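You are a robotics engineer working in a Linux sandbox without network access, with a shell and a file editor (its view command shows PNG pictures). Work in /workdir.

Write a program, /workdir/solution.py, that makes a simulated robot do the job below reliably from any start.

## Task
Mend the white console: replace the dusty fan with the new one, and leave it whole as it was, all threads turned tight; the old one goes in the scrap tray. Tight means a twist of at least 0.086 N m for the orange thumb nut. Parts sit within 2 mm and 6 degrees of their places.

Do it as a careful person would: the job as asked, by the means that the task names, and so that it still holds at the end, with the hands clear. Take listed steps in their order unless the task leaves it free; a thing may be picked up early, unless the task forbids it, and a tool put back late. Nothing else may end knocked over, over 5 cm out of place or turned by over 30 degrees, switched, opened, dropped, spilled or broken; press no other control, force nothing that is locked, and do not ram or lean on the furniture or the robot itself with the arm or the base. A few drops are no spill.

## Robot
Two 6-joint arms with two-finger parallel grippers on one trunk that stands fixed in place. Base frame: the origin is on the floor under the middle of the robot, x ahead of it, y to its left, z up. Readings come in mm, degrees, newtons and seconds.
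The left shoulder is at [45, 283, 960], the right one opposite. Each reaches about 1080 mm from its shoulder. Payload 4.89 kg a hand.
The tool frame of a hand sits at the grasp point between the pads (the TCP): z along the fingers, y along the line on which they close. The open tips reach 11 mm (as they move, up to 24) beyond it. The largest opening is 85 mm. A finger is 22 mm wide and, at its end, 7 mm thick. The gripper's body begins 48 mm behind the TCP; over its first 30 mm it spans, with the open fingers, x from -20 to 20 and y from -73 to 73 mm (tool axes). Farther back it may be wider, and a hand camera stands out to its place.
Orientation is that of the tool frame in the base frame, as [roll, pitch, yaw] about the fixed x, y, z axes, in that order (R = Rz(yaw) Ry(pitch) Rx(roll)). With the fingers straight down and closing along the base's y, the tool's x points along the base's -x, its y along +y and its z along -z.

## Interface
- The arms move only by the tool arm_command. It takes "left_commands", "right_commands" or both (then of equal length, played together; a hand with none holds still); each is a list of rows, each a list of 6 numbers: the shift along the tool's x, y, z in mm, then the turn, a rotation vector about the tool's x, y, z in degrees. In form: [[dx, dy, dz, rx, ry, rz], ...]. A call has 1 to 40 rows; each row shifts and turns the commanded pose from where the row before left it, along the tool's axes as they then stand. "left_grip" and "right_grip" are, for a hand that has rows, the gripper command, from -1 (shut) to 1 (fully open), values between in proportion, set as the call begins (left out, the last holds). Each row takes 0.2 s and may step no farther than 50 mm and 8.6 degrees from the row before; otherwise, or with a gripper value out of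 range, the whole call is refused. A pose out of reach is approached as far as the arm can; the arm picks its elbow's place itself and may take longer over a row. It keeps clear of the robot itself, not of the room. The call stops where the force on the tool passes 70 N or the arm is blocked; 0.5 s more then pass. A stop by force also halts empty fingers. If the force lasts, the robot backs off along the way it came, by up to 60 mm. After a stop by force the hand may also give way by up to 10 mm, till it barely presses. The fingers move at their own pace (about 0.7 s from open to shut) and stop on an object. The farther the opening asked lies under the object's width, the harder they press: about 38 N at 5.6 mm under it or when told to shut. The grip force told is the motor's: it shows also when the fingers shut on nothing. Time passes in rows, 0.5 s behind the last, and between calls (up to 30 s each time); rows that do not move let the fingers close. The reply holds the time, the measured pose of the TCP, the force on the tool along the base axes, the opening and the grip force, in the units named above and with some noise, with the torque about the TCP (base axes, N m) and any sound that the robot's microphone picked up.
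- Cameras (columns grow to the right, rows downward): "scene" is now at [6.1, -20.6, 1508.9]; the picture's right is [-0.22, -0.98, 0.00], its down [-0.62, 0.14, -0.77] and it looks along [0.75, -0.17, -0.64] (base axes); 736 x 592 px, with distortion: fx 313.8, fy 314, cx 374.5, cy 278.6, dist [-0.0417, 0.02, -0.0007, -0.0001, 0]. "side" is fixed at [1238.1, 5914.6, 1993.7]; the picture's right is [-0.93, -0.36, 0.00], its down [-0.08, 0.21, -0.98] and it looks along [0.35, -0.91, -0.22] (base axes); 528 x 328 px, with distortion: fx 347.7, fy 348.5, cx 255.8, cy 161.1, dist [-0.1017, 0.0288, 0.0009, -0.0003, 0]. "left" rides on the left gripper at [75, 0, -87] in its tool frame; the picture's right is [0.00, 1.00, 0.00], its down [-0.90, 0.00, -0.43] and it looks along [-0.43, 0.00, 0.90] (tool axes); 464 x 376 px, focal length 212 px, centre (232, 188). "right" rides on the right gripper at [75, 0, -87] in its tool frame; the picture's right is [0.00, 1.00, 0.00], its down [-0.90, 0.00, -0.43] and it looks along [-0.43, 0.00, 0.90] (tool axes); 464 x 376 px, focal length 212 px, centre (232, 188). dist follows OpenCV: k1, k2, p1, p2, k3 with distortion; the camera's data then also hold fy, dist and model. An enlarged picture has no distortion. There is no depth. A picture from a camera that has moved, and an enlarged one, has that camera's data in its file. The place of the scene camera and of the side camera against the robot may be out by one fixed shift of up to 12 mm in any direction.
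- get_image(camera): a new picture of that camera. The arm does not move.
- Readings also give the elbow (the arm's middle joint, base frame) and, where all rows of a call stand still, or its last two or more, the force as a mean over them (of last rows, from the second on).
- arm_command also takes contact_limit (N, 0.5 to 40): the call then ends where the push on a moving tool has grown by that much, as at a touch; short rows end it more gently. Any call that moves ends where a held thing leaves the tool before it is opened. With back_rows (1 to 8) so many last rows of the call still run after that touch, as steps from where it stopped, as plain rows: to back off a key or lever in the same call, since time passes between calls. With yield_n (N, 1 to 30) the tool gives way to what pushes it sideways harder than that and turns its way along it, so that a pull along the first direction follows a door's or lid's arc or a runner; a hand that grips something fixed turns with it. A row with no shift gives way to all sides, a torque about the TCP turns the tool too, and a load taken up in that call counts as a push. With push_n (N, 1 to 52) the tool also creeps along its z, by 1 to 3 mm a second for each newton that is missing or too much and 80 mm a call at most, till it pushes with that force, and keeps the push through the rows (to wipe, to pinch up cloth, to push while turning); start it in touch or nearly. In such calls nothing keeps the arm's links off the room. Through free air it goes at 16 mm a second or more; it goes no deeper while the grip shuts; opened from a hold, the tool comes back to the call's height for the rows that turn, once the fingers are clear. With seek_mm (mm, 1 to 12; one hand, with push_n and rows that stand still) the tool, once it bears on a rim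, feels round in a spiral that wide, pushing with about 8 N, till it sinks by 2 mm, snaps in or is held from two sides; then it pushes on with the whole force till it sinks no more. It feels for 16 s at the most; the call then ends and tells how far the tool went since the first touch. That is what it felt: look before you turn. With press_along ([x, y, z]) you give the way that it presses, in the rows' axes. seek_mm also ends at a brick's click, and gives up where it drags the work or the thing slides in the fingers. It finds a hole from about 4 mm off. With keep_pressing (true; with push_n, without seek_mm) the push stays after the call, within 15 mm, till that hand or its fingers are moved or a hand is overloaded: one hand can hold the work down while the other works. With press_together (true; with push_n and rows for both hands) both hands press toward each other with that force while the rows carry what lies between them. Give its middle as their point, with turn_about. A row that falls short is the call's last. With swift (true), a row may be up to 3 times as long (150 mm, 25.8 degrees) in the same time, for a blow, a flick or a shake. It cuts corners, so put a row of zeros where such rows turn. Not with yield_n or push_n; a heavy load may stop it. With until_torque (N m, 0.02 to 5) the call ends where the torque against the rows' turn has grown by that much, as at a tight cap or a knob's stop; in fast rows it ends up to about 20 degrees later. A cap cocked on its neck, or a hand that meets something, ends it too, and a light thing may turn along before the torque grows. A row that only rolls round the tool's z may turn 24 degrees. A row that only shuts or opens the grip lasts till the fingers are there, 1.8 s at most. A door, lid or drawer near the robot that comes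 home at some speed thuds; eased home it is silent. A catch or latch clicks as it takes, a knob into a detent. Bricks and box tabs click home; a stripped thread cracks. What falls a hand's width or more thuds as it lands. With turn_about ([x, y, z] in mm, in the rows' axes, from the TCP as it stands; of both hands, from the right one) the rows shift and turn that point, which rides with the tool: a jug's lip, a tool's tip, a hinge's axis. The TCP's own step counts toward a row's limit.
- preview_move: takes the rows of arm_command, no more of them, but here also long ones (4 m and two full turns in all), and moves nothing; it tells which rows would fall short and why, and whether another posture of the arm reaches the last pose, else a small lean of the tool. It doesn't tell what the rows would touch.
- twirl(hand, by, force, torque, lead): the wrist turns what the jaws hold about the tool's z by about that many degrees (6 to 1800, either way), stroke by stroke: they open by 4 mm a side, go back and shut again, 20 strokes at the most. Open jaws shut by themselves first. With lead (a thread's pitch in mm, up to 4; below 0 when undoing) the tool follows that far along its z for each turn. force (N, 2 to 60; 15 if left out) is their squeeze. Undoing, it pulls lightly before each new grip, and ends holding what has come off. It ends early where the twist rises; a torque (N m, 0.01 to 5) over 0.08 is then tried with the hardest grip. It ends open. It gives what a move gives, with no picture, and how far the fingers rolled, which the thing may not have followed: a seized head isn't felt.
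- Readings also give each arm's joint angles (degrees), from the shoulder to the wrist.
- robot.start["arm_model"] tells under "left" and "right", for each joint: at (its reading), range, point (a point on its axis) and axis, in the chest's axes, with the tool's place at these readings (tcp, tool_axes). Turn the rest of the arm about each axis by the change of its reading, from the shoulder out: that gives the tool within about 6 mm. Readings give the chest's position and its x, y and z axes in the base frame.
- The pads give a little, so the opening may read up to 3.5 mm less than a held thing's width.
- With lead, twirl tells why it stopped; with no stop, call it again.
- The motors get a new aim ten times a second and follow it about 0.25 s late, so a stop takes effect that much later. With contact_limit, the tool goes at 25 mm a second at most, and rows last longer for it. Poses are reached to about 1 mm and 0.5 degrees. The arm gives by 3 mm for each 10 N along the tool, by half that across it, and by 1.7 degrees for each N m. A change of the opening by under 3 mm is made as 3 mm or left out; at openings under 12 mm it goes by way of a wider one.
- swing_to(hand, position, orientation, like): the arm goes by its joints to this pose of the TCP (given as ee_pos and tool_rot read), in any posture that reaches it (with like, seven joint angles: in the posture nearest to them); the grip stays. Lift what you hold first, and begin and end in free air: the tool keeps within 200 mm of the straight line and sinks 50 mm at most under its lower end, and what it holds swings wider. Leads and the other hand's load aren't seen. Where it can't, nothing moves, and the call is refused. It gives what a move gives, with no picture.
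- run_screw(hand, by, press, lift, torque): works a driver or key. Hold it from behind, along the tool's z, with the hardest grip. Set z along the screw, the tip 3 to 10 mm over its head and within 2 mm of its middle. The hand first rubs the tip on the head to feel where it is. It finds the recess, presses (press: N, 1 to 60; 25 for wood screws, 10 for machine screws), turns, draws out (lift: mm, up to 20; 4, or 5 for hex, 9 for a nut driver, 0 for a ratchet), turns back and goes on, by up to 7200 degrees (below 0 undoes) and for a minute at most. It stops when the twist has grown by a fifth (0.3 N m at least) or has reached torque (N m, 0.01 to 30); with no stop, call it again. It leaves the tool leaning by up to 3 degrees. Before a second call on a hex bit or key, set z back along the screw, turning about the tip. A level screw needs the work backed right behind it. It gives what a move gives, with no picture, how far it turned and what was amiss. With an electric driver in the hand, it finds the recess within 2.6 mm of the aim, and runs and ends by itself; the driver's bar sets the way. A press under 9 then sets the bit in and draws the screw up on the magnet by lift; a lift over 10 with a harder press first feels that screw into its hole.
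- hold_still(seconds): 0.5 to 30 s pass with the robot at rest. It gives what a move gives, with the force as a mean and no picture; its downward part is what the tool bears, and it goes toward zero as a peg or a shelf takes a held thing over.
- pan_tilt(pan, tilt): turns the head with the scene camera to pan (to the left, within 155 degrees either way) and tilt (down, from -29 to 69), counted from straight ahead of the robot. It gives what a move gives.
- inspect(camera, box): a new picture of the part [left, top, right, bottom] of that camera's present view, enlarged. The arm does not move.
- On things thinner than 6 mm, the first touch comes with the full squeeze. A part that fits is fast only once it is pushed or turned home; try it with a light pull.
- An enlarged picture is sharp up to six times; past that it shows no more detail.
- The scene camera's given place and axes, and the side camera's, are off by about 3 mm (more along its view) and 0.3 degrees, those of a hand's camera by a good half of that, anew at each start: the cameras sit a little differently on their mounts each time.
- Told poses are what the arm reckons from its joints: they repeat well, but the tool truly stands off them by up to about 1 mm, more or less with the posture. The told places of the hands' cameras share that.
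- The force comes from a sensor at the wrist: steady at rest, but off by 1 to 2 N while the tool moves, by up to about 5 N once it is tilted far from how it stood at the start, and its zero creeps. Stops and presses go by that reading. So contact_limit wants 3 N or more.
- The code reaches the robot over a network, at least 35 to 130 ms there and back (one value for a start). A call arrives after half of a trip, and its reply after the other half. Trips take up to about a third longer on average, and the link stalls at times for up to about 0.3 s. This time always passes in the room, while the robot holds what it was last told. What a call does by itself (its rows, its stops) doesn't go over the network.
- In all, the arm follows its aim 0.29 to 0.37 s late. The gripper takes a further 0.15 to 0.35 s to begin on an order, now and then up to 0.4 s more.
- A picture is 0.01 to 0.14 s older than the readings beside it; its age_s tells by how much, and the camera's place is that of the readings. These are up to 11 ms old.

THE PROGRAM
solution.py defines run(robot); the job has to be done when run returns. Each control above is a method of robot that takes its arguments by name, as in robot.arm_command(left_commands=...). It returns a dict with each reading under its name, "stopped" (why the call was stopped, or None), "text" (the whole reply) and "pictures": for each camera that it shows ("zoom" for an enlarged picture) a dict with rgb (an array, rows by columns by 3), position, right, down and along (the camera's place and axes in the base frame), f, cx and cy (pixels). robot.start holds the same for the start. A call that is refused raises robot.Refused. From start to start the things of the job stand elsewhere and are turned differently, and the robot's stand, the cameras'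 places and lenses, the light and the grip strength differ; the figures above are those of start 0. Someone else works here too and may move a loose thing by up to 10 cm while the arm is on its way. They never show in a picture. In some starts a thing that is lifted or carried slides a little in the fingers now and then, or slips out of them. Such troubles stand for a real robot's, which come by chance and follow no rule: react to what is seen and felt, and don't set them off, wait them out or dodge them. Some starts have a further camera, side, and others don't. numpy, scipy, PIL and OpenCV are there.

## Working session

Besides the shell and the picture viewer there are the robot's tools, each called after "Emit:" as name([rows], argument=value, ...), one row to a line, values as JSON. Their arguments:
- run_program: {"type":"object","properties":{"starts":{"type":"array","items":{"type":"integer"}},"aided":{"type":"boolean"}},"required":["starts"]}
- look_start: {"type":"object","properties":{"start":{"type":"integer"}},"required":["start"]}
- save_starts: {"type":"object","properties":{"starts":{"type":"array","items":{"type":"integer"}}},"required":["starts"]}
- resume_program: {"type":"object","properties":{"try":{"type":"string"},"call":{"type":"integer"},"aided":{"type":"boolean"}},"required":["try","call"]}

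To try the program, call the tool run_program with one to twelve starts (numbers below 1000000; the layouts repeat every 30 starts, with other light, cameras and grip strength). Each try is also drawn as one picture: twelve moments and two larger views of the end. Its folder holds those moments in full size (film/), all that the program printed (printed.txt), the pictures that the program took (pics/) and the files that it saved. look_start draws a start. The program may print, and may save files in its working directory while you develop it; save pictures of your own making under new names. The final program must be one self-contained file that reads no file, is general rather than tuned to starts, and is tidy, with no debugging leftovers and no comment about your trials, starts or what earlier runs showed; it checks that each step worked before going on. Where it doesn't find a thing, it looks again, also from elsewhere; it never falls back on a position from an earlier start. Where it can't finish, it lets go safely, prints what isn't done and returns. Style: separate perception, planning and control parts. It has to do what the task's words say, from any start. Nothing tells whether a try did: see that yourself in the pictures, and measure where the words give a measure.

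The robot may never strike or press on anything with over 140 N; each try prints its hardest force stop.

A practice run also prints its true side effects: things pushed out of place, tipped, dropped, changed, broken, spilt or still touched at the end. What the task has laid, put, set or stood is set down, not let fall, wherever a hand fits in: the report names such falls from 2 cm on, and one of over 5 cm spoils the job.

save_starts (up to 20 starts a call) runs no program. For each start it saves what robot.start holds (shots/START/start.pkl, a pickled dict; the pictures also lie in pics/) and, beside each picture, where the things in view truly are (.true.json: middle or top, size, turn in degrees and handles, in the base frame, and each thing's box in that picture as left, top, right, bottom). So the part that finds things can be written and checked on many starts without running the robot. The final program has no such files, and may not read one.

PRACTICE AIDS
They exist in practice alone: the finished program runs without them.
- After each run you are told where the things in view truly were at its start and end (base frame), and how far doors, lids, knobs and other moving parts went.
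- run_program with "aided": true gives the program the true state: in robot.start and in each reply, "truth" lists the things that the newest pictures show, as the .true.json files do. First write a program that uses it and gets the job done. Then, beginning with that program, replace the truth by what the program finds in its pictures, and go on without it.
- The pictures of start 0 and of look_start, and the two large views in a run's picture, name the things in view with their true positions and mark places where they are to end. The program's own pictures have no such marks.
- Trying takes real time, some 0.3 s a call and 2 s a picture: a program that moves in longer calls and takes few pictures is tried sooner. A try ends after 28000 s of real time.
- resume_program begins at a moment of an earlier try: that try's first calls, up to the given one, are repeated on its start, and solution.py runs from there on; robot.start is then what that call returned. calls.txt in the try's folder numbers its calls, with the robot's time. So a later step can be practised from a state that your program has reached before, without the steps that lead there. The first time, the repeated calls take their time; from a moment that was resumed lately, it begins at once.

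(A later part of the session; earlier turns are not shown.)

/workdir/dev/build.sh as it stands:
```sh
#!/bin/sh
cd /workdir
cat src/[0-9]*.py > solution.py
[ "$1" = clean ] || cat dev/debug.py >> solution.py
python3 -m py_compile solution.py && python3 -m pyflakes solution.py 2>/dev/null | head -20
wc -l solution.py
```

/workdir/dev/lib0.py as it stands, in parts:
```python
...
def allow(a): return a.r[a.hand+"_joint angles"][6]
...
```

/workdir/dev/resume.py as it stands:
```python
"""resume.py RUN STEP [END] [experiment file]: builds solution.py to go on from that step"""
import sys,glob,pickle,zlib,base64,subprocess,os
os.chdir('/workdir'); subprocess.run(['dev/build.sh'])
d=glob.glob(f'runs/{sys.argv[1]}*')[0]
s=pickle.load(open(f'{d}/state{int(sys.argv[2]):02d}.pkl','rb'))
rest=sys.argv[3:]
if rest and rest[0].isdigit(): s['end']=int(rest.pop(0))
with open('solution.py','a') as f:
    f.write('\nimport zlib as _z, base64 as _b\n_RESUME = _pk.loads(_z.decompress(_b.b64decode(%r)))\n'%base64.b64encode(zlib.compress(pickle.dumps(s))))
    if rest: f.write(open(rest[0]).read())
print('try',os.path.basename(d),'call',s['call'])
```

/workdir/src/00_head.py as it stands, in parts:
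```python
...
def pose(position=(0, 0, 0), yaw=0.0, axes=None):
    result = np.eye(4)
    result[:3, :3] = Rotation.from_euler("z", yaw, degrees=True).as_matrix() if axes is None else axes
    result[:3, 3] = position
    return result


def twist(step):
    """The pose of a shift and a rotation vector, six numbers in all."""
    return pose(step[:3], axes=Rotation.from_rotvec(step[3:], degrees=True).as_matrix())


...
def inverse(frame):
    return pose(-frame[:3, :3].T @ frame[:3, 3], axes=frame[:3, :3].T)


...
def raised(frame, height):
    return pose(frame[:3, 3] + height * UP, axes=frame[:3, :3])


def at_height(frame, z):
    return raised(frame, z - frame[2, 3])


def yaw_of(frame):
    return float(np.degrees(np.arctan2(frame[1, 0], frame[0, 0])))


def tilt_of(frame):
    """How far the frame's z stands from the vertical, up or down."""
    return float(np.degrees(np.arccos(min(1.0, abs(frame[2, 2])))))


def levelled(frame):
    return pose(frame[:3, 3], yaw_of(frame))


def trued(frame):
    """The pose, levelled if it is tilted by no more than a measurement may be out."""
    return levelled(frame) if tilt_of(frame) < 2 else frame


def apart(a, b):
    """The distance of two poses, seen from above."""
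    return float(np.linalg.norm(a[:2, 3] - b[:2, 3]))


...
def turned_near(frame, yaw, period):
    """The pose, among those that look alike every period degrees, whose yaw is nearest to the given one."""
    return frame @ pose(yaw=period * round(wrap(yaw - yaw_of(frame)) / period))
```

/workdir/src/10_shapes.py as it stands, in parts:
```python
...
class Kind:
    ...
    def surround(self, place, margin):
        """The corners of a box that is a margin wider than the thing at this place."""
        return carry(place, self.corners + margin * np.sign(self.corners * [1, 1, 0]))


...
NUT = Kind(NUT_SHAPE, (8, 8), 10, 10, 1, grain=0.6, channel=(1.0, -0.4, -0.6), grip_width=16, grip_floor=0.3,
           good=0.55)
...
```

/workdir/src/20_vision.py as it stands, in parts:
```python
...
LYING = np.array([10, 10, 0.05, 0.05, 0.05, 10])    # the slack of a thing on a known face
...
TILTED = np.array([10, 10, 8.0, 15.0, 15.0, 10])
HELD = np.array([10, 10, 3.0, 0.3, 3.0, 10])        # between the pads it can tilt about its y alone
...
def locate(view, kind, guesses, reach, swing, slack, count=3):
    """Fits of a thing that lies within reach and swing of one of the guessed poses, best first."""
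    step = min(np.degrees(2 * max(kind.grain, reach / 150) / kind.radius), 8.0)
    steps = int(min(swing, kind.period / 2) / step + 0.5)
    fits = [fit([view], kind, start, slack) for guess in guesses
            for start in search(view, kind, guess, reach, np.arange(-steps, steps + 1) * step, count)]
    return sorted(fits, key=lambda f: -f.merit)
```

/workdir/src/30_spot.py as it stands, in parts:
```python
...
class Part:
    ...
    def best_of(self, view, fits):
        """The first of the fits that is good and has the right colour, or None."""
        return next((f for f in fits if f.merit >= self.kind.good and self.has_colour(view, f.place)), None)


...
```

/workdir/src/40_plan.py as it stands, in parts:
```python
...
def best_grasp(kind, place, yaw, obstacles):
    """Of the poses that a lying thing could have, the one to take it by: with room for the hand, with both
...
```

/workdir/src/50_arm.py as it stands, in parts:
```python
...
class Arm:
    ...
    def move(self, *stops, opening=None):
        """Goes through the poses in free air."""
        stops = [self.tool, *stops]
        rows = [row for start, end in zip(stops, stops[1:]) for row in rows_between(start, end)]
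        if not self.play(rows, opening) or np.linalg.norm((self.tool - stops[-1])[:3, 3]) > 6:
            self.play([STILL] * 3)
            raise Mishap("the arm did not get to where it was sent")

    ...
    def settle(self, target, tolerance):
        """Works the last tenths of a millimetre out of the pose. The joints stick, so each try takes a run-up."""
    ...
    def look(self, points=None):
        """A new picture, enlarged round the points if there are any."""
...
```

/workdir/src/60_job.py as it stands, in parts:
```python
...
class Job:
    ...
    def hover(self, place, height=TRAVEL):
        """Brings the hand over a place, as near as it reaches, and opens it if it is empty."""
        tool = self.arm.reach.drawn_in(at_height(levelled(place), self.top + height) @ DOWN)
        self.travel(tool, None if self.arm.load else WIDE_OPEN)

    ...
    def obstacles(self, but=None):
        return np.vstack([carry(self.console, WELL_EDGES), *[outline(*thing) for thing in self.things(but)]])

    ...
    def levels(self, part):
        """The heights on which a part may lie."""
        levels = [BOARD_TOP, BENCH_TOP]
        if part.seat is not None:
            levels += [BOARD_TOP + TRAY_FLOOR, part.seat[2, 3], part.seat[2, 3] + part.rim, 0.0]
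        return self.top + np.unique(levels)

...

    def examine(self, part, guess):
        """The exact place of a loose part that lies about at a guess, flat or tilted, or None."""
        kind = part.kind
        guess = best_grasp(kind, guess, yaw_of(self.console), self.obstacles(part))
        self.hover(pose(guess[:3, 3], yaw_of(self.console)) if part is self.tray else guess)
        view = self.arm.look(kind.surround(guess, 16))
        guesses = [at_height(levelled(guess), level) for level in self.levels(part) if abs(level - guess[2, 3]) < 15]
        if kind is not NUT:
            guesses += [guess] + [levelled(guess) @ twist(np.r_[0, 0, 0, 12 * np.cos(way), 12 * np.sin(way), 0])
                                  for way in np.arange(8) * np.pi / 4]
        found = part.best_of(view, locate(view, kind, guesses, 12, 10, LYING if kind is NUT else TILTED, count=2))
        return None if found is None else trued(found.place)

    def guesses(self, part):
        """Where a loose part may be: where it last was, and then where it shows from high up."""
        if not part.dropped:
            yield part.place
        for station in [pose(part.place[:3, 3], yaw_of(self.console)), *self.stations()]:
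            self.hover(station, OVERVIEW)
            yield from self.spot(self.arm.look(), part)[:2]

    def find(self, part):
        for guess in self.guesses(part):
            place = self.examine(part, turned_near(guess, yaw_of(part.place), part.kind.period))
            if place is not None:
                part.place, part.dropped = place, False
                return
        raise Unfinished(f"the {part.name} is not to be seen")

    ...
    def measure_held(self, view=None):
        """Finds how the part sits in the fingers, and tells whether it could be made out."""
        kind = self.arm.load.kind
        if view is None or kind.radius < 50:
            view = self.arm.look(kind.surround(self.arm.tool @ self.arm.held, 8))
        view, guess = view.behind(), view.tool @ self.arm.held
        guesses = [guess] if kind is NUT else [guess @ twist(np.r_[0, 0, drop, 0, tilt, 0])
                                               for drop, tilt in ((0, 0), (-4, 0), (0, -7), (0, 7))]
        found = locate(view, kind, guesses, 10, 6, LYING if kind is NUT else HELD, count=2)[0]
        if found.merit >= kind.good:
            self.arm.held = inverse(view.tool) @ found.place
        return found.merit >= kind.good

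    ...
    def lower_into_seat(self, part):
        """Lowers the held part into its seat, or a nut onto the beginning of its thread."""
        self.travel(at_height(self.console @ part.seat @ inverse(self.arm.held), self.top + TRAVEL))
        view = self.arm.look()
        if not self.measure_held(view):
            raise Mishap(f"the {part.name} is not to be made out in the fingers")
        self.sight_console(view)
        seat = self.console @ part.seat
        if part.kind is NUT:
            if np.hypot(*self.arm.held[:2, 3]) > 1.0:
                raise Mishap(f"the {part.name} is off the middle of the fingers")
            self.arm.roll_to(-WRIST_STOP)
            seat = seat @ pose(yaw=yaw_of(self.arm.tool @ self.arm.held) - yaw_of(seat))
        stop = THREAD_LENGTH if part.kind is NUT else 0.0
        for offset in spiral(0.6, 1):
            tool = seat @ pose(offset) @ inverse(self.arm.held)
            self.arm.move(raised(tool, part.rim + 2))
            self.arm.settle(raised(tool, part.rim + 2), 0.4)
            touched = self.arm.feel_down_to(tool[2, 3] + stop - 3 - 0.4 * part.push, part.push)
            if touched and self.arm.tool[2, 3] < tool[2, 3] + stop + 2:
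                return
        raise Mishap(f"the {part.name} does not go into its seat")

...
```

View /workdir/dev/t.png

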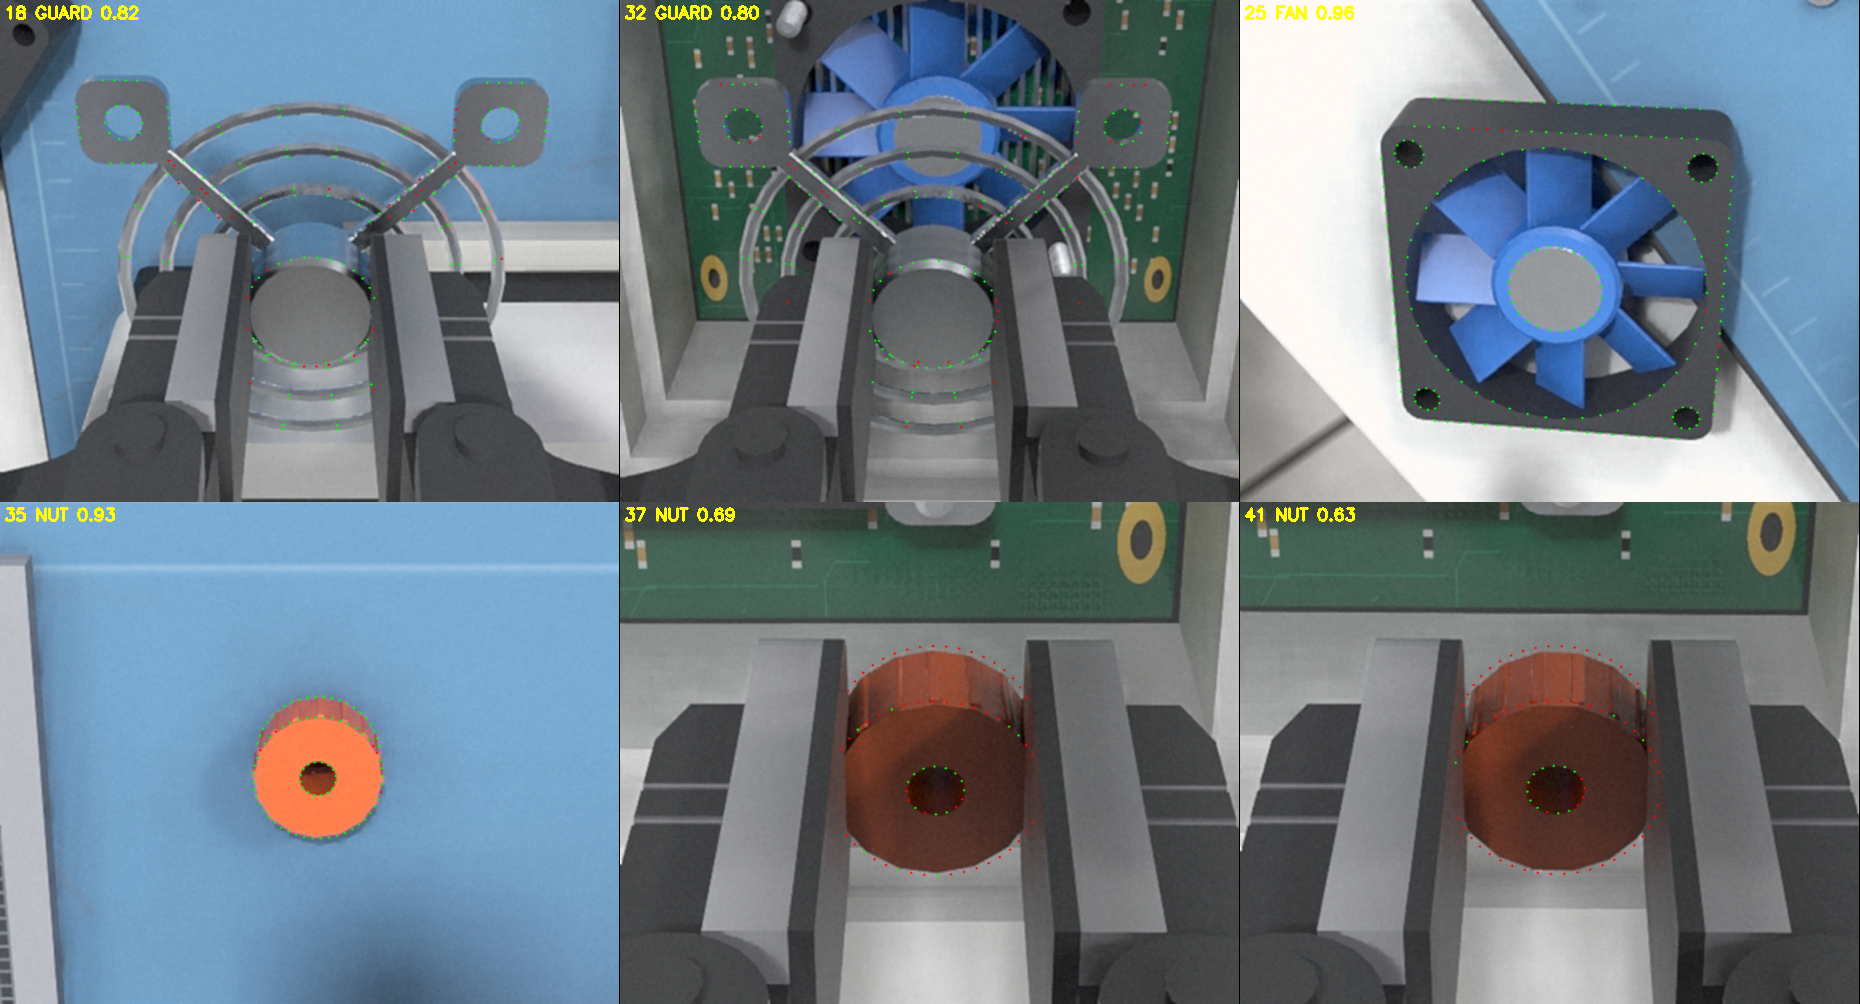

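```bash
cd /workdir && python3 - <<'E'
def sub(f,a,b):
    s=open(f).read(); assert s.count(a)==1,(f,a,s.count(a)); open(f,'w').write(s.replace(a,b))
f='src/60_job.py'
s=open(f).read()
a=s.index("    def examine(self, part, guess):"); b=s.index("    def guesses(self, part):")
s=s[:a]+'''    def on_levels(self, part, guess):
        return [at_height(levelled(guess), level) for level in self.levels(part) if abs(level - guess[2, 3]) < 15]

    def examine(self, part, guess):
        """The exact place of a loose part that lies about at a guess, flat or tilted, or None."""
        self.hover(pose(guess[:3, 3], yaw_of(self.console)) if part is self.tray else guess)
        view = self.arm.look(part.kind.surround(guess, 16))
        tilts = [levelled(guess) @ twist(np.r_[0, 0, 0, 12 * np.cos(way), 12 * np.sin(way), 0])
                 for way in np.arange(8) * np.pi / 4]
        fits = locate(view, part.kind, [*self.on_levels(part, guess), guess, *tilts], 12, 10, TILTED, count=2)
        found = part.best_of(view, sorted(fits, key=lambda f: 0.02 * min(tilt_of(f.place), 4) - f.merit))
        return None if found is None else trued(found.place)

    def examine_nut(self, nut, guess):
        """The same for a nut. It is too small for its size to tell its height, so two pictures must agree on it."""
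        views = []
        for shift in (self.arm.mount[0, 3], 0):
            self.hover(guess @ pose((shift, 0, 0)))
            views.append(self.arm.look(NUT.surround(guess, 16)))
        pairs = [[nut.best_of(view, locate(view, NUT, [place], 14, 0, LYING)) for view in views]
                 for place in self.on_levels(nut, guess)]
        gaps = [(apart(first.place, second.place), second.place) for first, second in pairs if first and second]
        gap, place = min(gaps, key=lambda pair: pair[0], default=(np.inf, None))
        return place if gap < 1.5 else None

'''+s[b:]
open(f,'w').write(s)
sub(f,'''            place = self.examine(part, turned_near(guess, yaw_of(part.place), part.kind.period))
''','''            guess = best_grasp(part.kind, guess, yaw_of(self.console), self.obstacles(part))
            place = self.examine_nut(part, guess) if part.kind is NUT else self.examine(part, guess)
''')
sub(f,'''        guesses = [guess] if kind is NUT else [guess @ twist(np.r_[0, 0, drop, 0, tilt, 0])
                                               for drop, tilt in ((0, 0), (-4, 0), (0, -7), (0, 7))]
        found = locate(view, kind, guesses, 10, 6, LYING if kind is NUT else HELD, count=2)[0]
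''','''        found = locate(view, kind, [guess], 10, 6, LYING if kind is NUT else HELD)[0]
        if kind is not NUT:
            slid = [guess @ twist(np.r_[0, 0, rise, 0, tilt, 0]) for rise in (-3, 0, 3) for tilt in (-6, 0, 6)]
            other = locate(view, kind, slid, 10, 6, HELD, count=1)[0]
            found = other if other.merit > found.merit + 0.08 else found
''')
sub(f,'''            self.arm.move(raised(tool, part.rim + 2))
            self.arm.settle(raised(tool, part.rim + 2), 0.4)
''','''            self.arm.move(raised(tool, part.rim + 3))
            self.arm.settle(raised(tool, part.rim + 3), 0.4)
''')
sub(f,"            if np.hypot(*self.arm.held[:2, 3]) > 1.0:","            if np.hypot(*self.arm.held[:2, 3]) > 0.9:")
sub(f,'''        if found.merit >= kind.good:
            self.arm.held = inverse(view.tool) @ found.place
''','''        if found.merit >= kind.good:
            self.arm.held = inverse(view.tool) @ turned_near(found.place, yaw_of(guess), kind.period)
''')
E
python3 dev/resume.py 018 10
```

```text
1424 solution.py
try 018_start3 call 185
```

Emit:
resume_program(try="018_start3", call=185, aided=true)

```text
start 3: the program ran to its end; ended at 651 s after 159 calls; force stops 0; side effects: none; picture: runs/019_start3/film.png
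truly, at the start (base frame, mm): new fan middle [555.0, -146.0, 755.0], turned 99.0 degrees; fan hatch middle [781.0, -180.0, 821.0], turned -45.0 degrees; scrap top [697.0, 39.0, 754.0], turned -45.0 degrees; blue flat plug middle [583.0, 214.0, 749.0], turned 135.0 degrees; yellow small plug middle [604.0, 182.0, 749.0], turned 135.0 degrees; purple small plug middle [549.0, 233.0, 749.0], turned 135.0 degrees; red flat plug middle [528.0, 266.0, 749.0], turned 135.0 degrees; green small plug middle [494.0, 286.0, 749.0], turned 135.0 degrees; yellow lead middle [704.0, 281.0, 747.0]; purple lead middle [648.0, 333.0, 747.0]; scrap tray middle [697.0, 39.0, 762.0], turned -45.0 degrees; blue lead middle [684.0, 315.0, 747.0]; white console middle [781.0, -180.0, 784.0], turned -45.0 degrees; lead mat middle [653.0, 337.0, 742.0], turned -45.0 degrees; red lead middle [629.0, 368.0, 747.0]; green lead middle [594.0, 386.0, 747.0]
truly, at the end (base frame, mm): new fan middle [782.0, -180.0, 783.0], turned 135.0 degrees; fan hatch middle [782.0, -181.0, 821.0], turned -45.0 degrees; dusty fan middle [696.0, 40.0, 761.0], turned -45.0 degrees; scrap top [697.0, 39.0, 754.0], turned -45.0 degrees; white console middle [782.0, -181.0, 784.0], turned -45.0 degrees; console work board middle [803.0, -159.0, 749.0], turned -45.0 degrees; scrap tray middle [697.0, 39.0, 762.0], turned -45.0 degrees; console leaflet middle [1069.0, 42.0, 873.0], turned -35.0 degrees
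time 650.8 calls 344 views 21
```

```bash
cd /workdir; cat > dev/full <<'E'
#!/bin/sh
# full RUN from-pattern to-pattern [width]
sed -e "s/ right joints allow[^]]*\]//; s/ left joints allow[^]]*\]//" /workdir/runs/$1*/log.txt | awk "/$2/,/$3/" | grep -v "view [0-9]" | cut -c1-${4:-170}
E
chmod +x dev/full; dev/full 019 '^STEP 10' '^STEP 11'; dev/full 019 '^STEP 12' 'xxx'
```

```text
STEP 10 call 185
put_in second nut t0 #185
take second nut t0 #185
find second nut t0 #185
  #186 t341  n6 {'t_grip': 1.0} [-239.97   52.68   50.36] y-0.02 t0.08 j72 F [0.4, -0.6, -1.2] Tz -0.01 w 85.1 0.1 
      TRUE new fan [  0.12   0.97 -41.03] y-179.72 t0.06 tilt 0 {}
      TRUE fan guard [  0.11   0.96 -26.03] y0.28 t0.06 tilt 0 {}
      TRUE fan hatch [-424.22 -123.41  -77.41] y0.28 t0.06 tilt 0 {}
      TRUE scrap tray [-215.28   94.69  -67.09] y0.28 t0.06 tilt 0 {}
      TRUE white console [  0.14   0.99 -67.03] y0.28 t0.06 tilt 0 {}
      TRUE dust filter [-281.79  -42.11  -67.25] y0.28 t0.06 tilt 0 {}
      TRUE orange thumb nut [-315.49   53.19  -67.19] y-24.72 t0.06 tilt 0 {}
  #188 t342  n2 {'t_grip': 1.0} [-315.7    51.25   48.81] y-0.02 t0.06 j78 F [0.0, -0.9, 0.2] Tz 0.0 w 85.1 0.0 
    fit v1 NUT [-310.3    53.02  -78.16] y-0.00 t0.06 vs guess [ 4.83  1.09  0.    0.    0.   -0.  ] q [0.37, 0.31, 0.23] seen 0.57 0.0s
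    fit v2 NUT [-314.84   52.42  -78.16] y1.21 t0.06 vs guess [ 0.29  0.49  0.    0.   -0.    1.21] q [0.32, 0.2, 0.09] seen 0.77 0.0s
    fit v1 NUT [-315.47   52.56  -68.16] y1.35 t0.06 vs guess [-0.33  0.65  0.   -0.   -0.    1.35] q [0.94, 0.83, 0.34] seen 0.57 0.0s
    fit v2 NUT [-315.49   52.35  -68.16] y0.00 t0.06 vs guess [-0.36  0.44  0.   -0.    0.01  0.  ] q [0.91, 0.91, 0.31] seen 0.77 0.0s
    fit v1 NUT [-315.49   52.59  -64.16] y-6.50 t0.06 vs guess [-0.35  0.67 -0.   -0.   -0.   -6.5 ] q [0.92, 0.25, 0.07] seen 0.57 0.0s
    fit v2 NUT [-317.03   52.35  -64.16] y2.82 t0.06 vs guess [-1.89  0.44  0.   -0.    0.    2.82] q [0.92, 0.91, 0.27] seen 0.77 0.0s
close_on second nut t342 #189
  #190 t344  n2 {'t_grip': -0.36} [-314.73   52.1   -28.89] y-0.02 t0.34 j78 F [0.4, -0.2, 0.1] Tz -0.01 w 27.2 0.0 
  #191 t346  n3 {} [-315.58   52.52  -28.69] y-0.02 t0.34 j78 F [0.7, -0.6, -1.4] Tz -0.02 w 27.2 0.1 
  #192 t347  n4 {'_limit': 6} [-315.29   52.53  -42.29] y0.08 t0.34 j78 F [-0.2, -0.5, -0.2] Tz 0.0 w 27.2 0.0 
  #193 t349  n1 {'t_grip': -1.0} [-315.36   52.46  -42.39] y0.08 t0.34 j78 F [-0.1, -0.5, -0.1] Tz 0.0 w 14.7 33.8 
    held [-0.28  0.   -0.17  0.1   0.3  -0.08]
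  #194 t350  n2 {'_limit': 20} [-315.36   52.32  -38.19] y0.08 t0.34 j78 F [-0.6, -0.6, -1.0] Tz -0.01 w 14.7 34.0 
      TRUE orange thumb nut [-315.49   53.19  -63.19] y-24.72 t0.06 tilt 0 {}
  #195 t351  n2 {} [-314.71   51.96   49.41] y0.08 t0.06 j78 F [0.0, -0.7, -0.5] Tz -0.02 w 14.7 33.5 
      TRUE orange thumb nut [-314.84   52.41   24.81] y-24.72 t0.06 tilt 0 {}
lower_into_seat second nut t351 #195
  #196 t354  n8 {} [25.04 25.27 50.41] y0.08 t0.44 j53 F [0.6, -0.7, -1.0] Tz -0.01 w 14.7 33.5 
      TRUE orange thumb nut [25.42 25.08 26.01] y-23.72 t0.06 tilt 0 {}
measure_held  t354 #197
    fit v4 NUT [25.69 25.13 24.33] y-0.47 t0.29 vs guess [ 0.29 -0.13 -0.    0.   -0.   -0.49] q [0.73, 0.3, 0.27] seen 0.62 0.0s
    held [ 0.01 -0.13 -0.17  0.1   0.3  -0.57]
    fit v3 CONSOLE [-0.05  0.02 -0.04] y0.02 t0.02 vs guess [-0.05  0.02 -0.04  0.01  0.02  0.02] q [1.0] seen 0.37 0.1s
  #199 t357  n10 {} [24.94 25.39 50.75] y-139.04 t0.34 j-168 F [0.0, -1.2, -1.0] Tz -0.01 w 14.7 33.7 
      TRUE orange thumb nut [24.75 25.76 26.05] y-163.74 t0.07 tilt 1 {}
  #200 t358  n1 {} [25.13 24.71 11.35] y-139.04 t0.37 j-168 F [0.3, -0.9, -0.8] Tz -0.01 w 14.7 33.7 
      TRUE orange thumb nut [ 25.5   25.08 -12.95] y-163.74 t0.07 tilt 0 {}
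  #201 t359  n3 {'_limit': 5} [25.2  24.93  4.65] y-139.04 t0.37 j-168 F [0.4, -0.3, -0.5] Tz -0.01 w 14.7 33.9 stopped in row 3 touch
      TRUE fan guard [  0.88   0.23 -25.99] y0.26 t0.07 tilt 0 {}
      TRUE orange thumb nut [ 25.51  25.08 -19.95] y-162.74 t0.07 tilt 0 {}
      TRUE white console [  0.22  -0.46 -67.  ] y0.26 t0.07 tilt 0 {}
screw_on second nut t359 #201
  #202 t360  n1 {} [25.27 24.86  4.65] y-139.04 t0.37 j-168 F [-0.7, -1.1, 2.2] Tz 0.0 w 14.7 34.3 
  #203 t364  n15 {'torque': 0.06, 't_grip': -1.0} [25.13 24.86  3.85] y-114.84 t0.36 j168 F [0.3, -1.4, -0.2] Tz 0.01 w 14.7 32.9 
      TRUE orange thumb nut [ 25.51  25.09 -20.95] y-136.74 t0.07 tilt 0 {}
  #204 t369  n15 {'t_grip': -0.44} [24.92 24.93  3.75] y-138.94 t0.34 j-168 F [0.1, -0.5, -0.8] Tz -0.01 w 24.0 0.2 
  #205 t374  n15 {'torque': 0.06, 't_grip': -1.0} [25.14 24.43  3.15] y-115.14 t0.27 j168 F [0.6, -0.6, -1.8] Tz 0.02 w 16.0 33.9 
      TRUE orange thumb nut [ 25.51  25.09 -20.95] y-112.74 t0.07 tilt 0 {}
  #206 t378  n16 {'t_grip': -0.44} [25.14 24.43  3.65] y-138.84 t0.39 j-168 F [-0.6, -0.3, -1.3] Tz 0.0 w 24.0 0.0 
  #207 t384  n16 {'torque': 0.06, 't_grip': -1.0} [24.99 24.43  3.05] y-114.84 t0.08 j168 F [0.6, 0.0, -1.3] Tz 0.02 w 14.7 34.3 
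      TRUE orange thumb nut [ 25.51  25.09 -21.95] y-90.74 t0.07 tilt 0 {}
  #208 t388  n15 {'t_grip': -0.44} [24.99 24.43  3.65] y-139.04 t0.35 j-168 F [0.3, -0.3, -1.3] Tz -0.01 w 24.0 0.1 
  #209 t394  n15 {'torque': 0.06, 't_grip': -1.0} [25.07 24.36  2.75] y-115.04 t0.22 j168 F [-0.6, -0.8, -0.3] Tz 0.01 w 16.0 34.4 
      TRUE orange thumb nut [ 25.51  25.09 -22.95] y-66.74 t0.07 tilt 0 {}
  #210 t398  n16 {'t_grip': -0.44} [25.28 24.72  2.15] y-138.74 t0.39 j-168 F [0.6, -1.1, -1.1] Tz -0.01 w 24.0 0.1 
  #211 t404  n16 {'torque': 0.06, 't_grip': -1.0} [25.14 24.86  1.65] y-114.84 t0.37 j168 F [1.2, 0.4, -1.6] Tz -0.01 w 14.7 34.1 
      TRUE orange thumb nut [ 25.51  25.09 -22.95] y-44.74 t0.07 tilt 0 {}
  #212 t408  n15 {'t_grip': -0.44} [25.28 25.    2.15] y-139.24 t0.39 j-168 F [1.0, -0.5, -1.4] Tz -0.01 w 24.0 0.1 
  #213 t415  n15 {'torque': 0.06, 't_grip': -1.0} [25.13 25.    1.55] y-114.94 t0.36 j168 F [-0.2, -0.9, -3.4] Tz -0.02 w 16.0 33.7 
      TRUE orange thumb nut [ 25.51  25.09 -23.95] y-19.74 t0.07 tilt 0 {}
  #214 t420  n15 {'t_grip': -0.44} [25.35 25.21  1.75] y-138.84 t0.47 j-168 F [-0.1, -1.2, -0.8] Tz 0.0 w 24.0 0.1 
  #215 t423  n16 {'torque': 0.06, 't_grip': -1.0} [25.06 24.79  1.35] y79.06 t0.26 j-26 F [0.1, -1.0, -0.9] Tz -0.01 w 15.2 33.7 stopped in row 10 the torque grew by the 
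      TRUE orange thumb nut [ 25.51  25.09 -23.95] y-164.74 t0.07 tilt 0 {}
  #216 t426  n7 {'t_grip': -0.44} [24.71 24.57  0.45] y-137.34 t0.25 j-170 F [0.5, -0.6, -0.7] Tz 0.0 w 24.0 0.0 
      TRUE orange thumb nut [ 25.51  25.09 -23.95] y-163.74 t0.07 tilt 0 {}
tighten  t426 #216
  #217 t428  n4 {} [25.   24.86 -0.45] y-137.44 t0.25 j-170 F [0.9, -0.7, -0.3] Tz 0.0 w 24.0 0.0 
  #218 t430  n1 {'t_grip': -1.0} [25.07 24.79 -0.55] y-137.44 t0.38 j-170 F [1.0, -1.1, -0.4] Tz -0.02 w 15.2 34.3 
  #219 t431  n3 {} [25.   24.72 -0.55] y-143.14 t0.35 j-164 F [0.1, -0.4, -0.4] Tz -0.01 w 14.7 33.9 
      TRUE orange thumb nut [ 25.51  25.09 -23.95] y-168.74 t0.07 tilt 0 {}
  #220 t432  n3 {} [25.   24.72 -0.55] y-149.04 t0.53 j-158 F [0.8, -2.1, -0.5] Tz -0.03 w 14.7 33.9 
      TRUE orange thumb nut [ 25.51  25.09 -23.95] y-173.74 t0.07 tilt 0 {}
  #221 t434  n3 {} [25.07 24.79 -0.55] y-155.14 t0.35 j-152 F [-0.2, -1.2, 0.8] Tz 0.03 w 14.7 34.1 
      TRUE orange thumb nut [ 25.51  25.09 -23.95] y-178.74 t0.07 tilt 0 {}
  #222 t435  n3 {} [25.07 24.79 -0.55] y-161.14 t0.26 j-146 F [0.0, 0.5, -0.3] Tz 0.04 w 14.7 33.7 
      TRUE orange thumb nut [ 25.51  25.09 -23.95] y175.26 t0.07 tilt 0 {}
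  #223 t436  n3 {} [25.07 24.79 -0.65] y-167.24 t0.36 j-140 F [0.7, 0.1, 0.0] Tz 0.03 w 14.7 33.8 
      TRUE orange thumb nut [ 25.51  25.09 -23.95] y170.26 t0.07 tilt 0 {}
  #224 t438  n3 {} [25.   24.86 -0.65] y-172.94 t0.44 j-134 F [0.0, -1.1, 0.2] Tz 0.02 w 14.7 34.2 
      TRUE orange thumb nut [ 25.51  25.09 -23.95] y165.26 t0.07 tilt 0 {}
  #225 t439  n1 {'t_grip': -0.44} [25.   24.86 -0.65] y-173.44 t0.34 j-134 F [0.7, -1.4, -0.6] Tz 0.0 w 24.0 0.0 
      TRUE orange thumb nut [ 25.51  25.09 -23.95] y164.26 t0.07 tilt 0 {}
  #226 t441  n14 {'torque': 0.06, 't_grip': -1.0} [25.   24.86 -0.55] y-174.54 t0.34 j-132 F [-0.3, -0.3, 0.0] Tz -0.17 w 14.7 33.6 stopped in row 3 the torque grew by th
      TRUE orange thumb nut [ 25.51  25.09 -23.95] y163.26 t0.07 tilt 0 {}
  #227 t443  n3 {'t_grip': -0.44} [25.07 24.79  0.95] y-138.34 t0.34 j-169 F [0.7, -1.3, -0.6] Tz -0.02 w 24.0 0.0 
tighten  t443 #227
  #228 t444  n4 {} [25.07 24.79  0.95] y-138.44 t0.34 j-169 F [0.7, -1.1, -0.7] Tz -0.01 w 24.0 0.0 
  #229 t446  n1 {'t_grip': -1.0} [25.07 24.79  0.95] y-138.34 t0.33 j-169 F [-0.1, -1.2, 0.0] Tz 0.04 w 15.7 34.1 
  #230 t447  n3 {} [25.14 24.72  0.95] y-144.04 t0.52 j-163 F [0.9, -1.3, -1.1] Tz 0.1 w 15.7 34.0 
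      TRUE orange thumb nut [ 25.51  25.09 -23.95] y158.26 t0.07 tilt 0 {}
  #231 t449  n3 {} [25.14 24.72  0.95] y-147.14 t0.48 j-160 F [0.3, -1.2, -0.9] Tz 0.07 w 15.7 33.4 
      TRUE orange thumb nut [ 25.51  25.09 -23.95] y155.26 t0.07 tilt 0 {}
  #232 t450  n3 {} [25.14 24.72  0.95] y-152.94 t0.45 j-154 F [1.4, -0.4, -1.3] Tz 0.12 w 15.7 33.7 
      TRUE orange thumb nut [ 25.51  25.09 -23.95] y149.26 t0.07 tilt 0 {}
  #233 t451  n3 {} [25.14 24.86  0.85] y-156.04 t0.53 j-151 F [1.7, 0.0, -0.7] Tz 0.1 w 15.7 33.9 
      TRUE orange thumb nut [ 25.51  25.09 -23.95] y147.26 t0.07 tilt 0 {}
  #234 t453  n3 {} [25.21 24.79  0.85] y-158.84 t0.53 j-148 F [0.8, -0.4, -0.7] Tz 0.11 w 15.7 33.4 
      TRUE orange thumb nut [ 25.51  25.09 -23.95] y144.26 t0.07 tilt 0 {}
  #235 t454  n3 {} [25.07 24.79  0.85] y-161.94 t0.53 j-145 F [0.6, -0.7, -0.9] Tz 0.13 w 15.7 33.7 
      TRUE orange thumb nut [ 25.51  25.09 -23.95] y142.26 t0.07 tilt 0 {}
  #236 t456  n1 {'t_grip': -0.44} [25.07 24.79  0.85] y-162.14 t0.55 j-145 F [0.1, -0.5, -0.7] Tz -0.01 w 24.3 0.0 
  #237 t457  n2 {} [24.52 24.26 49.35] y-162.14 t0.45 j-145 F [0.1, -0.9, -1.1] Tz -0.01 w 24.3 0.1 
  #238 t460  n9 {} [24.74 24.47 49.75] y-0.04 t0.28 j53 F [0.2, -1.2, -0.7] Tz -0.01 w 24.3 0.0 
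  #239 t461  n1 {'t_grip': 1.0} [-0.26  0.1  50.  ] y-0.04 t0.27 j54 F [0.9, -1.0, -1.1] Tz -0.01 w 85.1 0.1 
    fit v5 CONSOLE [ 0.19 -0.25 -0.04] y-0.09 t0.01 vs guess [ 0.19 -0.25 -0.04  0.    0.01 -0.09] q [1.0] seen 0.96 0.1s
    fit v6 NUT [ 24.96  24.99 -25.  ] y-0.00 t0.01 vs guess [-0.04 -0.01  0.   -0.    0.01 -0.  ] q [0.95, 0.21, 0.16] seen 0.78 0.0s
STEP 11 call 241
STEP 12 call 307
put_in dust filter t595 #307
take dust filter t595 #307
find dust filter t595 #307
  #308 t597  n6 {'t_grip': 1.0} [-276.32  -42.4    50.8 ] y-0.25 t0.14 j73 F [0.5, -0.3, -0.6] Tz -0.01 w 85.1 0.0 
      TRUE dust filter [-281.26  -42.86  -67.2 ] y0.35 t0.05 tilt 0 {}
    fit v13 FILTER [-282.1   -43.07  -67.06] y0.09 t0.10 vs guess [-6.05  0.09 11.15 -0.14  0.05 -0.  ] q [0.98, 0.98, 0.98, 0.98] seen 1.00 1.1s
close_on dust filter t597 #309
  #310 t600  n3 {'t_grip': -0.46} [-282.07  -42.39  -22.9 ] y0.15 t0.17 j73 F [-0.3, 0.4, -0.3] Tz 0.0 w 22.7 0.1 
  #311 t602  n4 {'_limit': 6} [-282.13  -42.46  -35.7 ] y0.15 t0.07 j73 F [-0.3, -0.9, -0.4] Tz 0.01 w 22.7 0.1 
  #312 t603  n1 {'t_grip': -1.0} [-282.13  -42.6   -35.7 ] y0.25 t0.17 j73 F [1.3, -0.7, 0.5] Tz -0.06 w 12.0 34.2 
    held [ 0.11  0.    0.01  0.   -0.2  -0.16]
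  #313 t604  n2 {'_limit': 20} [-282.41  -43.17  -32.3 ] y0.15 t0.17 j73 F [0.0, 0.1, -1.4] Tz 0.0 w 12.0 33.5 
      TRUE dust filter [-281.97  -42.15  -64.2 ] y0.35 t0.05 tilt 0 {}
  #314 t606  n2 {} [-282.46  -43.22   49.7 ] y0.15 t0.17 j73 F [-0.1, -0.9, -2.1] Tz -0.01 w 12.0 33.8 
      TRUE dust filter [-282.02  -42.21   17.8 ] y0.35 t0.05 tilt 0 {}
lower_into_seat dust filter t606 #314
  #315 t608  n6 {} [ 0.68  1.24 50.01] y0.15 t0.21 j53 F [-0.2, -0.3, -1.9] Tz -0.01 w 12.0 34.0 
      TRUE dust filter [ 1.26  1.26 19.01] y0.35 t0.05 tilt 0 {}
measure_held  t608 #316
    fit v14 FILTER [ 0.9   1.1  17.91] y0.01 t0.23 vs guess [-0.05 -0.19 -0.4  -0.12  0.36 -0.03] q [0.77, 0.62, 0.59] seen 0.63 0.1s
    fit v14 FILTER [ 0.91  1.1  17.91] y0.01 t0.24 vs guess [ 0.23 -0.19  2.59 -0.12  6.37 -0.02] q [0.77, 0.77, 0.77, 0.77] seen 0.63 0.6s
    held [ 0.07 -0.19 -0.39 -0.12  0.16 -0.19]
    fit v14 CONSOLE [-0.08  0.06 -0.  ] y-0.01 t0.01 vs guess [-0.08  0.06 -0.    0.    0.01 -0.01] q [1.0] seen 0.50 0.1s
  #317 t609  n1 {} [-0.65 -0.1  28.61] y0.16 t0.37 j54 F [0.5, -0.4, -1.1] Tz 0.0 w 12.0 33.1 
      TRUE dust filter [-0.05 -0.21 -2.99] y0.36 t0.06 tilt 1 {}
  #318 t611  n3 {} [-0.79  0.19 28.21] y0.36 t0.37 j53 F [0.7, -1.0, -0.2] Tz 0.0 w 12.0 33.5 
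      TRUE dust filter [ 0.65  0.5  -3.98] y0.36 t0.06 tilt 1 {}
  #319 t612  n3 {} [-0.36 -0.24 28.21] y0.16 t0.37 j54 F [0.3, -1.0, -1.5] Tz 0.0 w 12.0 33.4 
  #320 t614  n6 {'_limit': 10.0} [ 0.    0.13 14.31] y0.16 t0.17 j53 F [0.4, -0.8, 0.1] Tz -0.01 w 12.0 33.7 stopped in row 6 touch
      TRUE dust filter [  0.67   0.51 -16.98] y0.36 t0.06 tilt 0 {}
  #321 t616  n1 {'t_grip': -0.53} [ 0.    0.13 14.31] y0.26 t0.17 j53 F [0.3, -0.4, -0.5] Tz 0.0 w 20.0 0.0 
  #322 t617  n1 {'t_grip': 1.0} [ 0.18 -0.1  49.81] y-0.14 t0.17 j54 F [-0.5, -1.2, -1.0] Tz 0.0 w 84.8 0.2 
    fit v15 CONSOLE [ 0.02 -0.1  -0.07] y-0.00 t0.04 vs guess [ 0.02 -0.1  -0.07  0.    0.04 -0.  ] q [1.0] seen 0.95 0.1s
    fit v15 FILTER [  0.44  -0.01 -17.45] y0.08 t0.06 vs guess [ 0.44 -0.01  0.55  0.05 -0.04  0.08] q [0.86, 0.37, 0.24] seen 1.00 0.1s
STEP 13 call 323
put_in hatch t617 #323
take hatch t617 #323
find hatch t617 #323
  #324 t620  n10 {'t_grip': 1.0} [-424.48 -125.31   49.12] y-0.14 t0.40 j86 F [0.6, -0.8, -0.7] Tz -0.01 w 84.8 0.1 
    fit v16 HATCH [-423.79 -123.88  -78.53] y-0.13 t0.29 vs guess [ 0.13  0.11  0.23 -0.11  0.38 -0.06] q [1.0, 1.0, 1.0, 1.0] seen 0.91 1.1s
close_on hatch t620 #325
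  #326 t624  n2 {'t_grip': -0.41} [-424.29 -123.5   -31.18] y-0.14 t0.61 j85 F [0.4, -0.9, -0.5] Tz 0.01 w 25.3 0.0 
  #327 t625  n4 {'_limit': 6} [-424.48 -123.42  -47.28] y-0.14 t0.56 j85 F [0.6, -0.6, -0.4] Tz 0.01 w 25.3 0.0 
  #328 t627  n1 {'t_grip': -1.0} [-424.48 -123.42  -47.28] y-0.14 t0.61 j85 F [0.6, -0.8, -0.5] Tz 0.0 w 14.1 33.9 
      TRUE fan hatch [-423.44 -122.97  -77.67] y0.36 t0.10 tilt 0 {}
    held [ 0.96  0.    0.16 -0.3  -0.6   0.01]
  #329 t628  n2 {'_limit': 20} [-424.84 -123.49  -42.78] y-0.14 t0.61 j85 F [1.0, -0.5, -1.7] Tz 0.0 w 14.1 33.4 
      TRUE fan hatch [-424.16 -122.27  -73.67] y0.36 t0.10 tilt 0 {}
  #330 t630  n2 {} [-425.13 -123.55   48.92] y-0.14 t0.56 j85 F [-0.1, -1.0, -1.8] Tz -0.02 w 14.1 34.0 
      TRUE fan hatch [-425.01 -123.03   18.32] y0.36 t0.10 tilt 0 {}
lower_into_seat hatch t630 #330
  #331 t632  n10 {} [-0.59  1.12 52.18] y-0.14 t0.69 j54 F [-0.4, -1.3, -1.3] Tz 0.0 w 14.1 33.8 
      TRUE fan hatch [-0.12  1.28 22.08] y0.36 t0.10 tilt 0 {}
measure_held  t632 #332
    fit v17 HATCH [ 0.24  1.11 20.78] y-0.28 t0.13 vs guess [ 0.09 -0.2   0.09 -0.06  0.24 -0.11] q [0.96, 0.9, 0.8] seen 0.57 0.1s
    fit v17 HATCH [ 0.23  1.11 20.76] y-0.28 t0.15 vs guess [ 0.41 -0.2   3.05 -0.07  6.27 -0.11] q [0.96, 0.96, 0.96, 0.96] seen 0.57 0.6s
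    held [ 1.05 -0.2   0.25 -0.36 -0.36 -0.1 ]
    fit v17 CONSOLE [-0.2   0.08  0.02] y0.00 t0.00 vs guess [-0.2   0.08  0.02 -0.   -0.    0.  ] q [0.99] seen 0.49 0.1s
  #333 t634  n1 {} [-1.13 -0.01 33.67] y0.26 t0.62 j53 F [0.3, -0.2, -2.0] Tz 0.0 w 14.1 33.6 
      TRUE fan hatch [-0.59  0.5   3.07] y0.36 t0.10 tilt 0 {}
  #334 t636  n6 {'_limit': 25} [-0.62  0.07 25.57] y0.26 t0.67 j53 F [0.5, -0.8, 1.0] Tz 0.0 w 14.1 33.7 stopped in row 6 touch heard: snap
      TRUE fan hatch [ 0.84  0.52 -4.93] y0.36 t0.10 tilt 0 {}
  #335 t638  n1 {'t_grip': -0.48} [-0.69  0.14 25.57] y0.26 t0.13 j53 F [0.5, -0.5, -0.6] Tz -0.01 w 22.1 0.0 
  #336 t639  n1 {'t_grip': 1.0} [-1.01 -0.3  49.77] y0.26 t0.23 j53 F [0.4, -1.1, -1.8] Tz -0.02 w 85.1 0.1 
    fit v18 CONSOLE [0.09 0.32 0.06] y0.01 t0.06 vs guess [ 0.09  0.32  0.06  0.01 -0.06  0.01] q [0.94] seen 0.95 0.1s
    fit v18 HATCH [ 0.25  0.   -5.78] y0.15 t0.25 vs guess [0.25 0.   0.22 0.   0.25 0.15] q [1.0, 1.0, 0.22] seen 0.91 0.1s
STEP 14 call 337
check  t639 #337
find scrap tray t639 #337
  #338 t641  n5 {'t_grip': 1.0} [-216.1    93.72   49.52] y-0.25 t0.13 j72 F [0.6, -1.0, -0.5] Tz -0.01 w 85.1 0.1 
      TRUE dusty fan [-216.88   94.34  -63.08] y0.35 t0.04 tilt 0 {}
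    fit v19 TRAY [-216.81   93.13  -68.45] y-0.19 t1.66 vs guess [-0.09 -0.12  9.64 -0.55 -1.54 -0.01] q [0.82, 0.82, 0.81, 0.81] seen 1.00 0.5s
find dusty fan t641 #339
  #340 t645  n11 {'t_grip': 1.0} [-216.45   94.22   49.62] y89.85 t0.07 j-18 F [0.5, -0.8, -0.9] Tz 0.0 w 85.1 0.1 
    fit v20 FAN [-216.64   93.9   -64.06] y89.97 t0.13 vs guess [-0.21 -0.15 14.03  0.09 -0.1  -0.01] q [0.99, 0.99, 0.99, 0.99] seen 0.78 0.7s
  #342 t649  n11 {'t_grip': 1.0} [-0.13  0.3  50.51] y0.05 t0.24 j54 F [0.6, -0.1, -0.6] Tz -0.01 w 85.1 0.0 
    fit v21 CONSOLE [-0.1  -0.38  0.04] y0.02 t0.03 vs guess [-0.1  -0.38  0.04  0.   -0.03  0.02] q [0.95] seen 0.96 0.1s
    fit v21 HATCH [ 0.2  -0.01 -5.81] y0.14 t0.23 vs guess [ 0.2  -0.01  0.19 -0.03  0.23  0.14] q [1.0, 0.26, 0.25] seen 0.91 0.1s
let_go  t649 #343
  #344 t651  n4 {} [ -0.17   0.9  200.57] y0.13 t0.31 j54 F [0.3, -0.6, -1.5] Tz 0.0 w 85.1 0.1 
```

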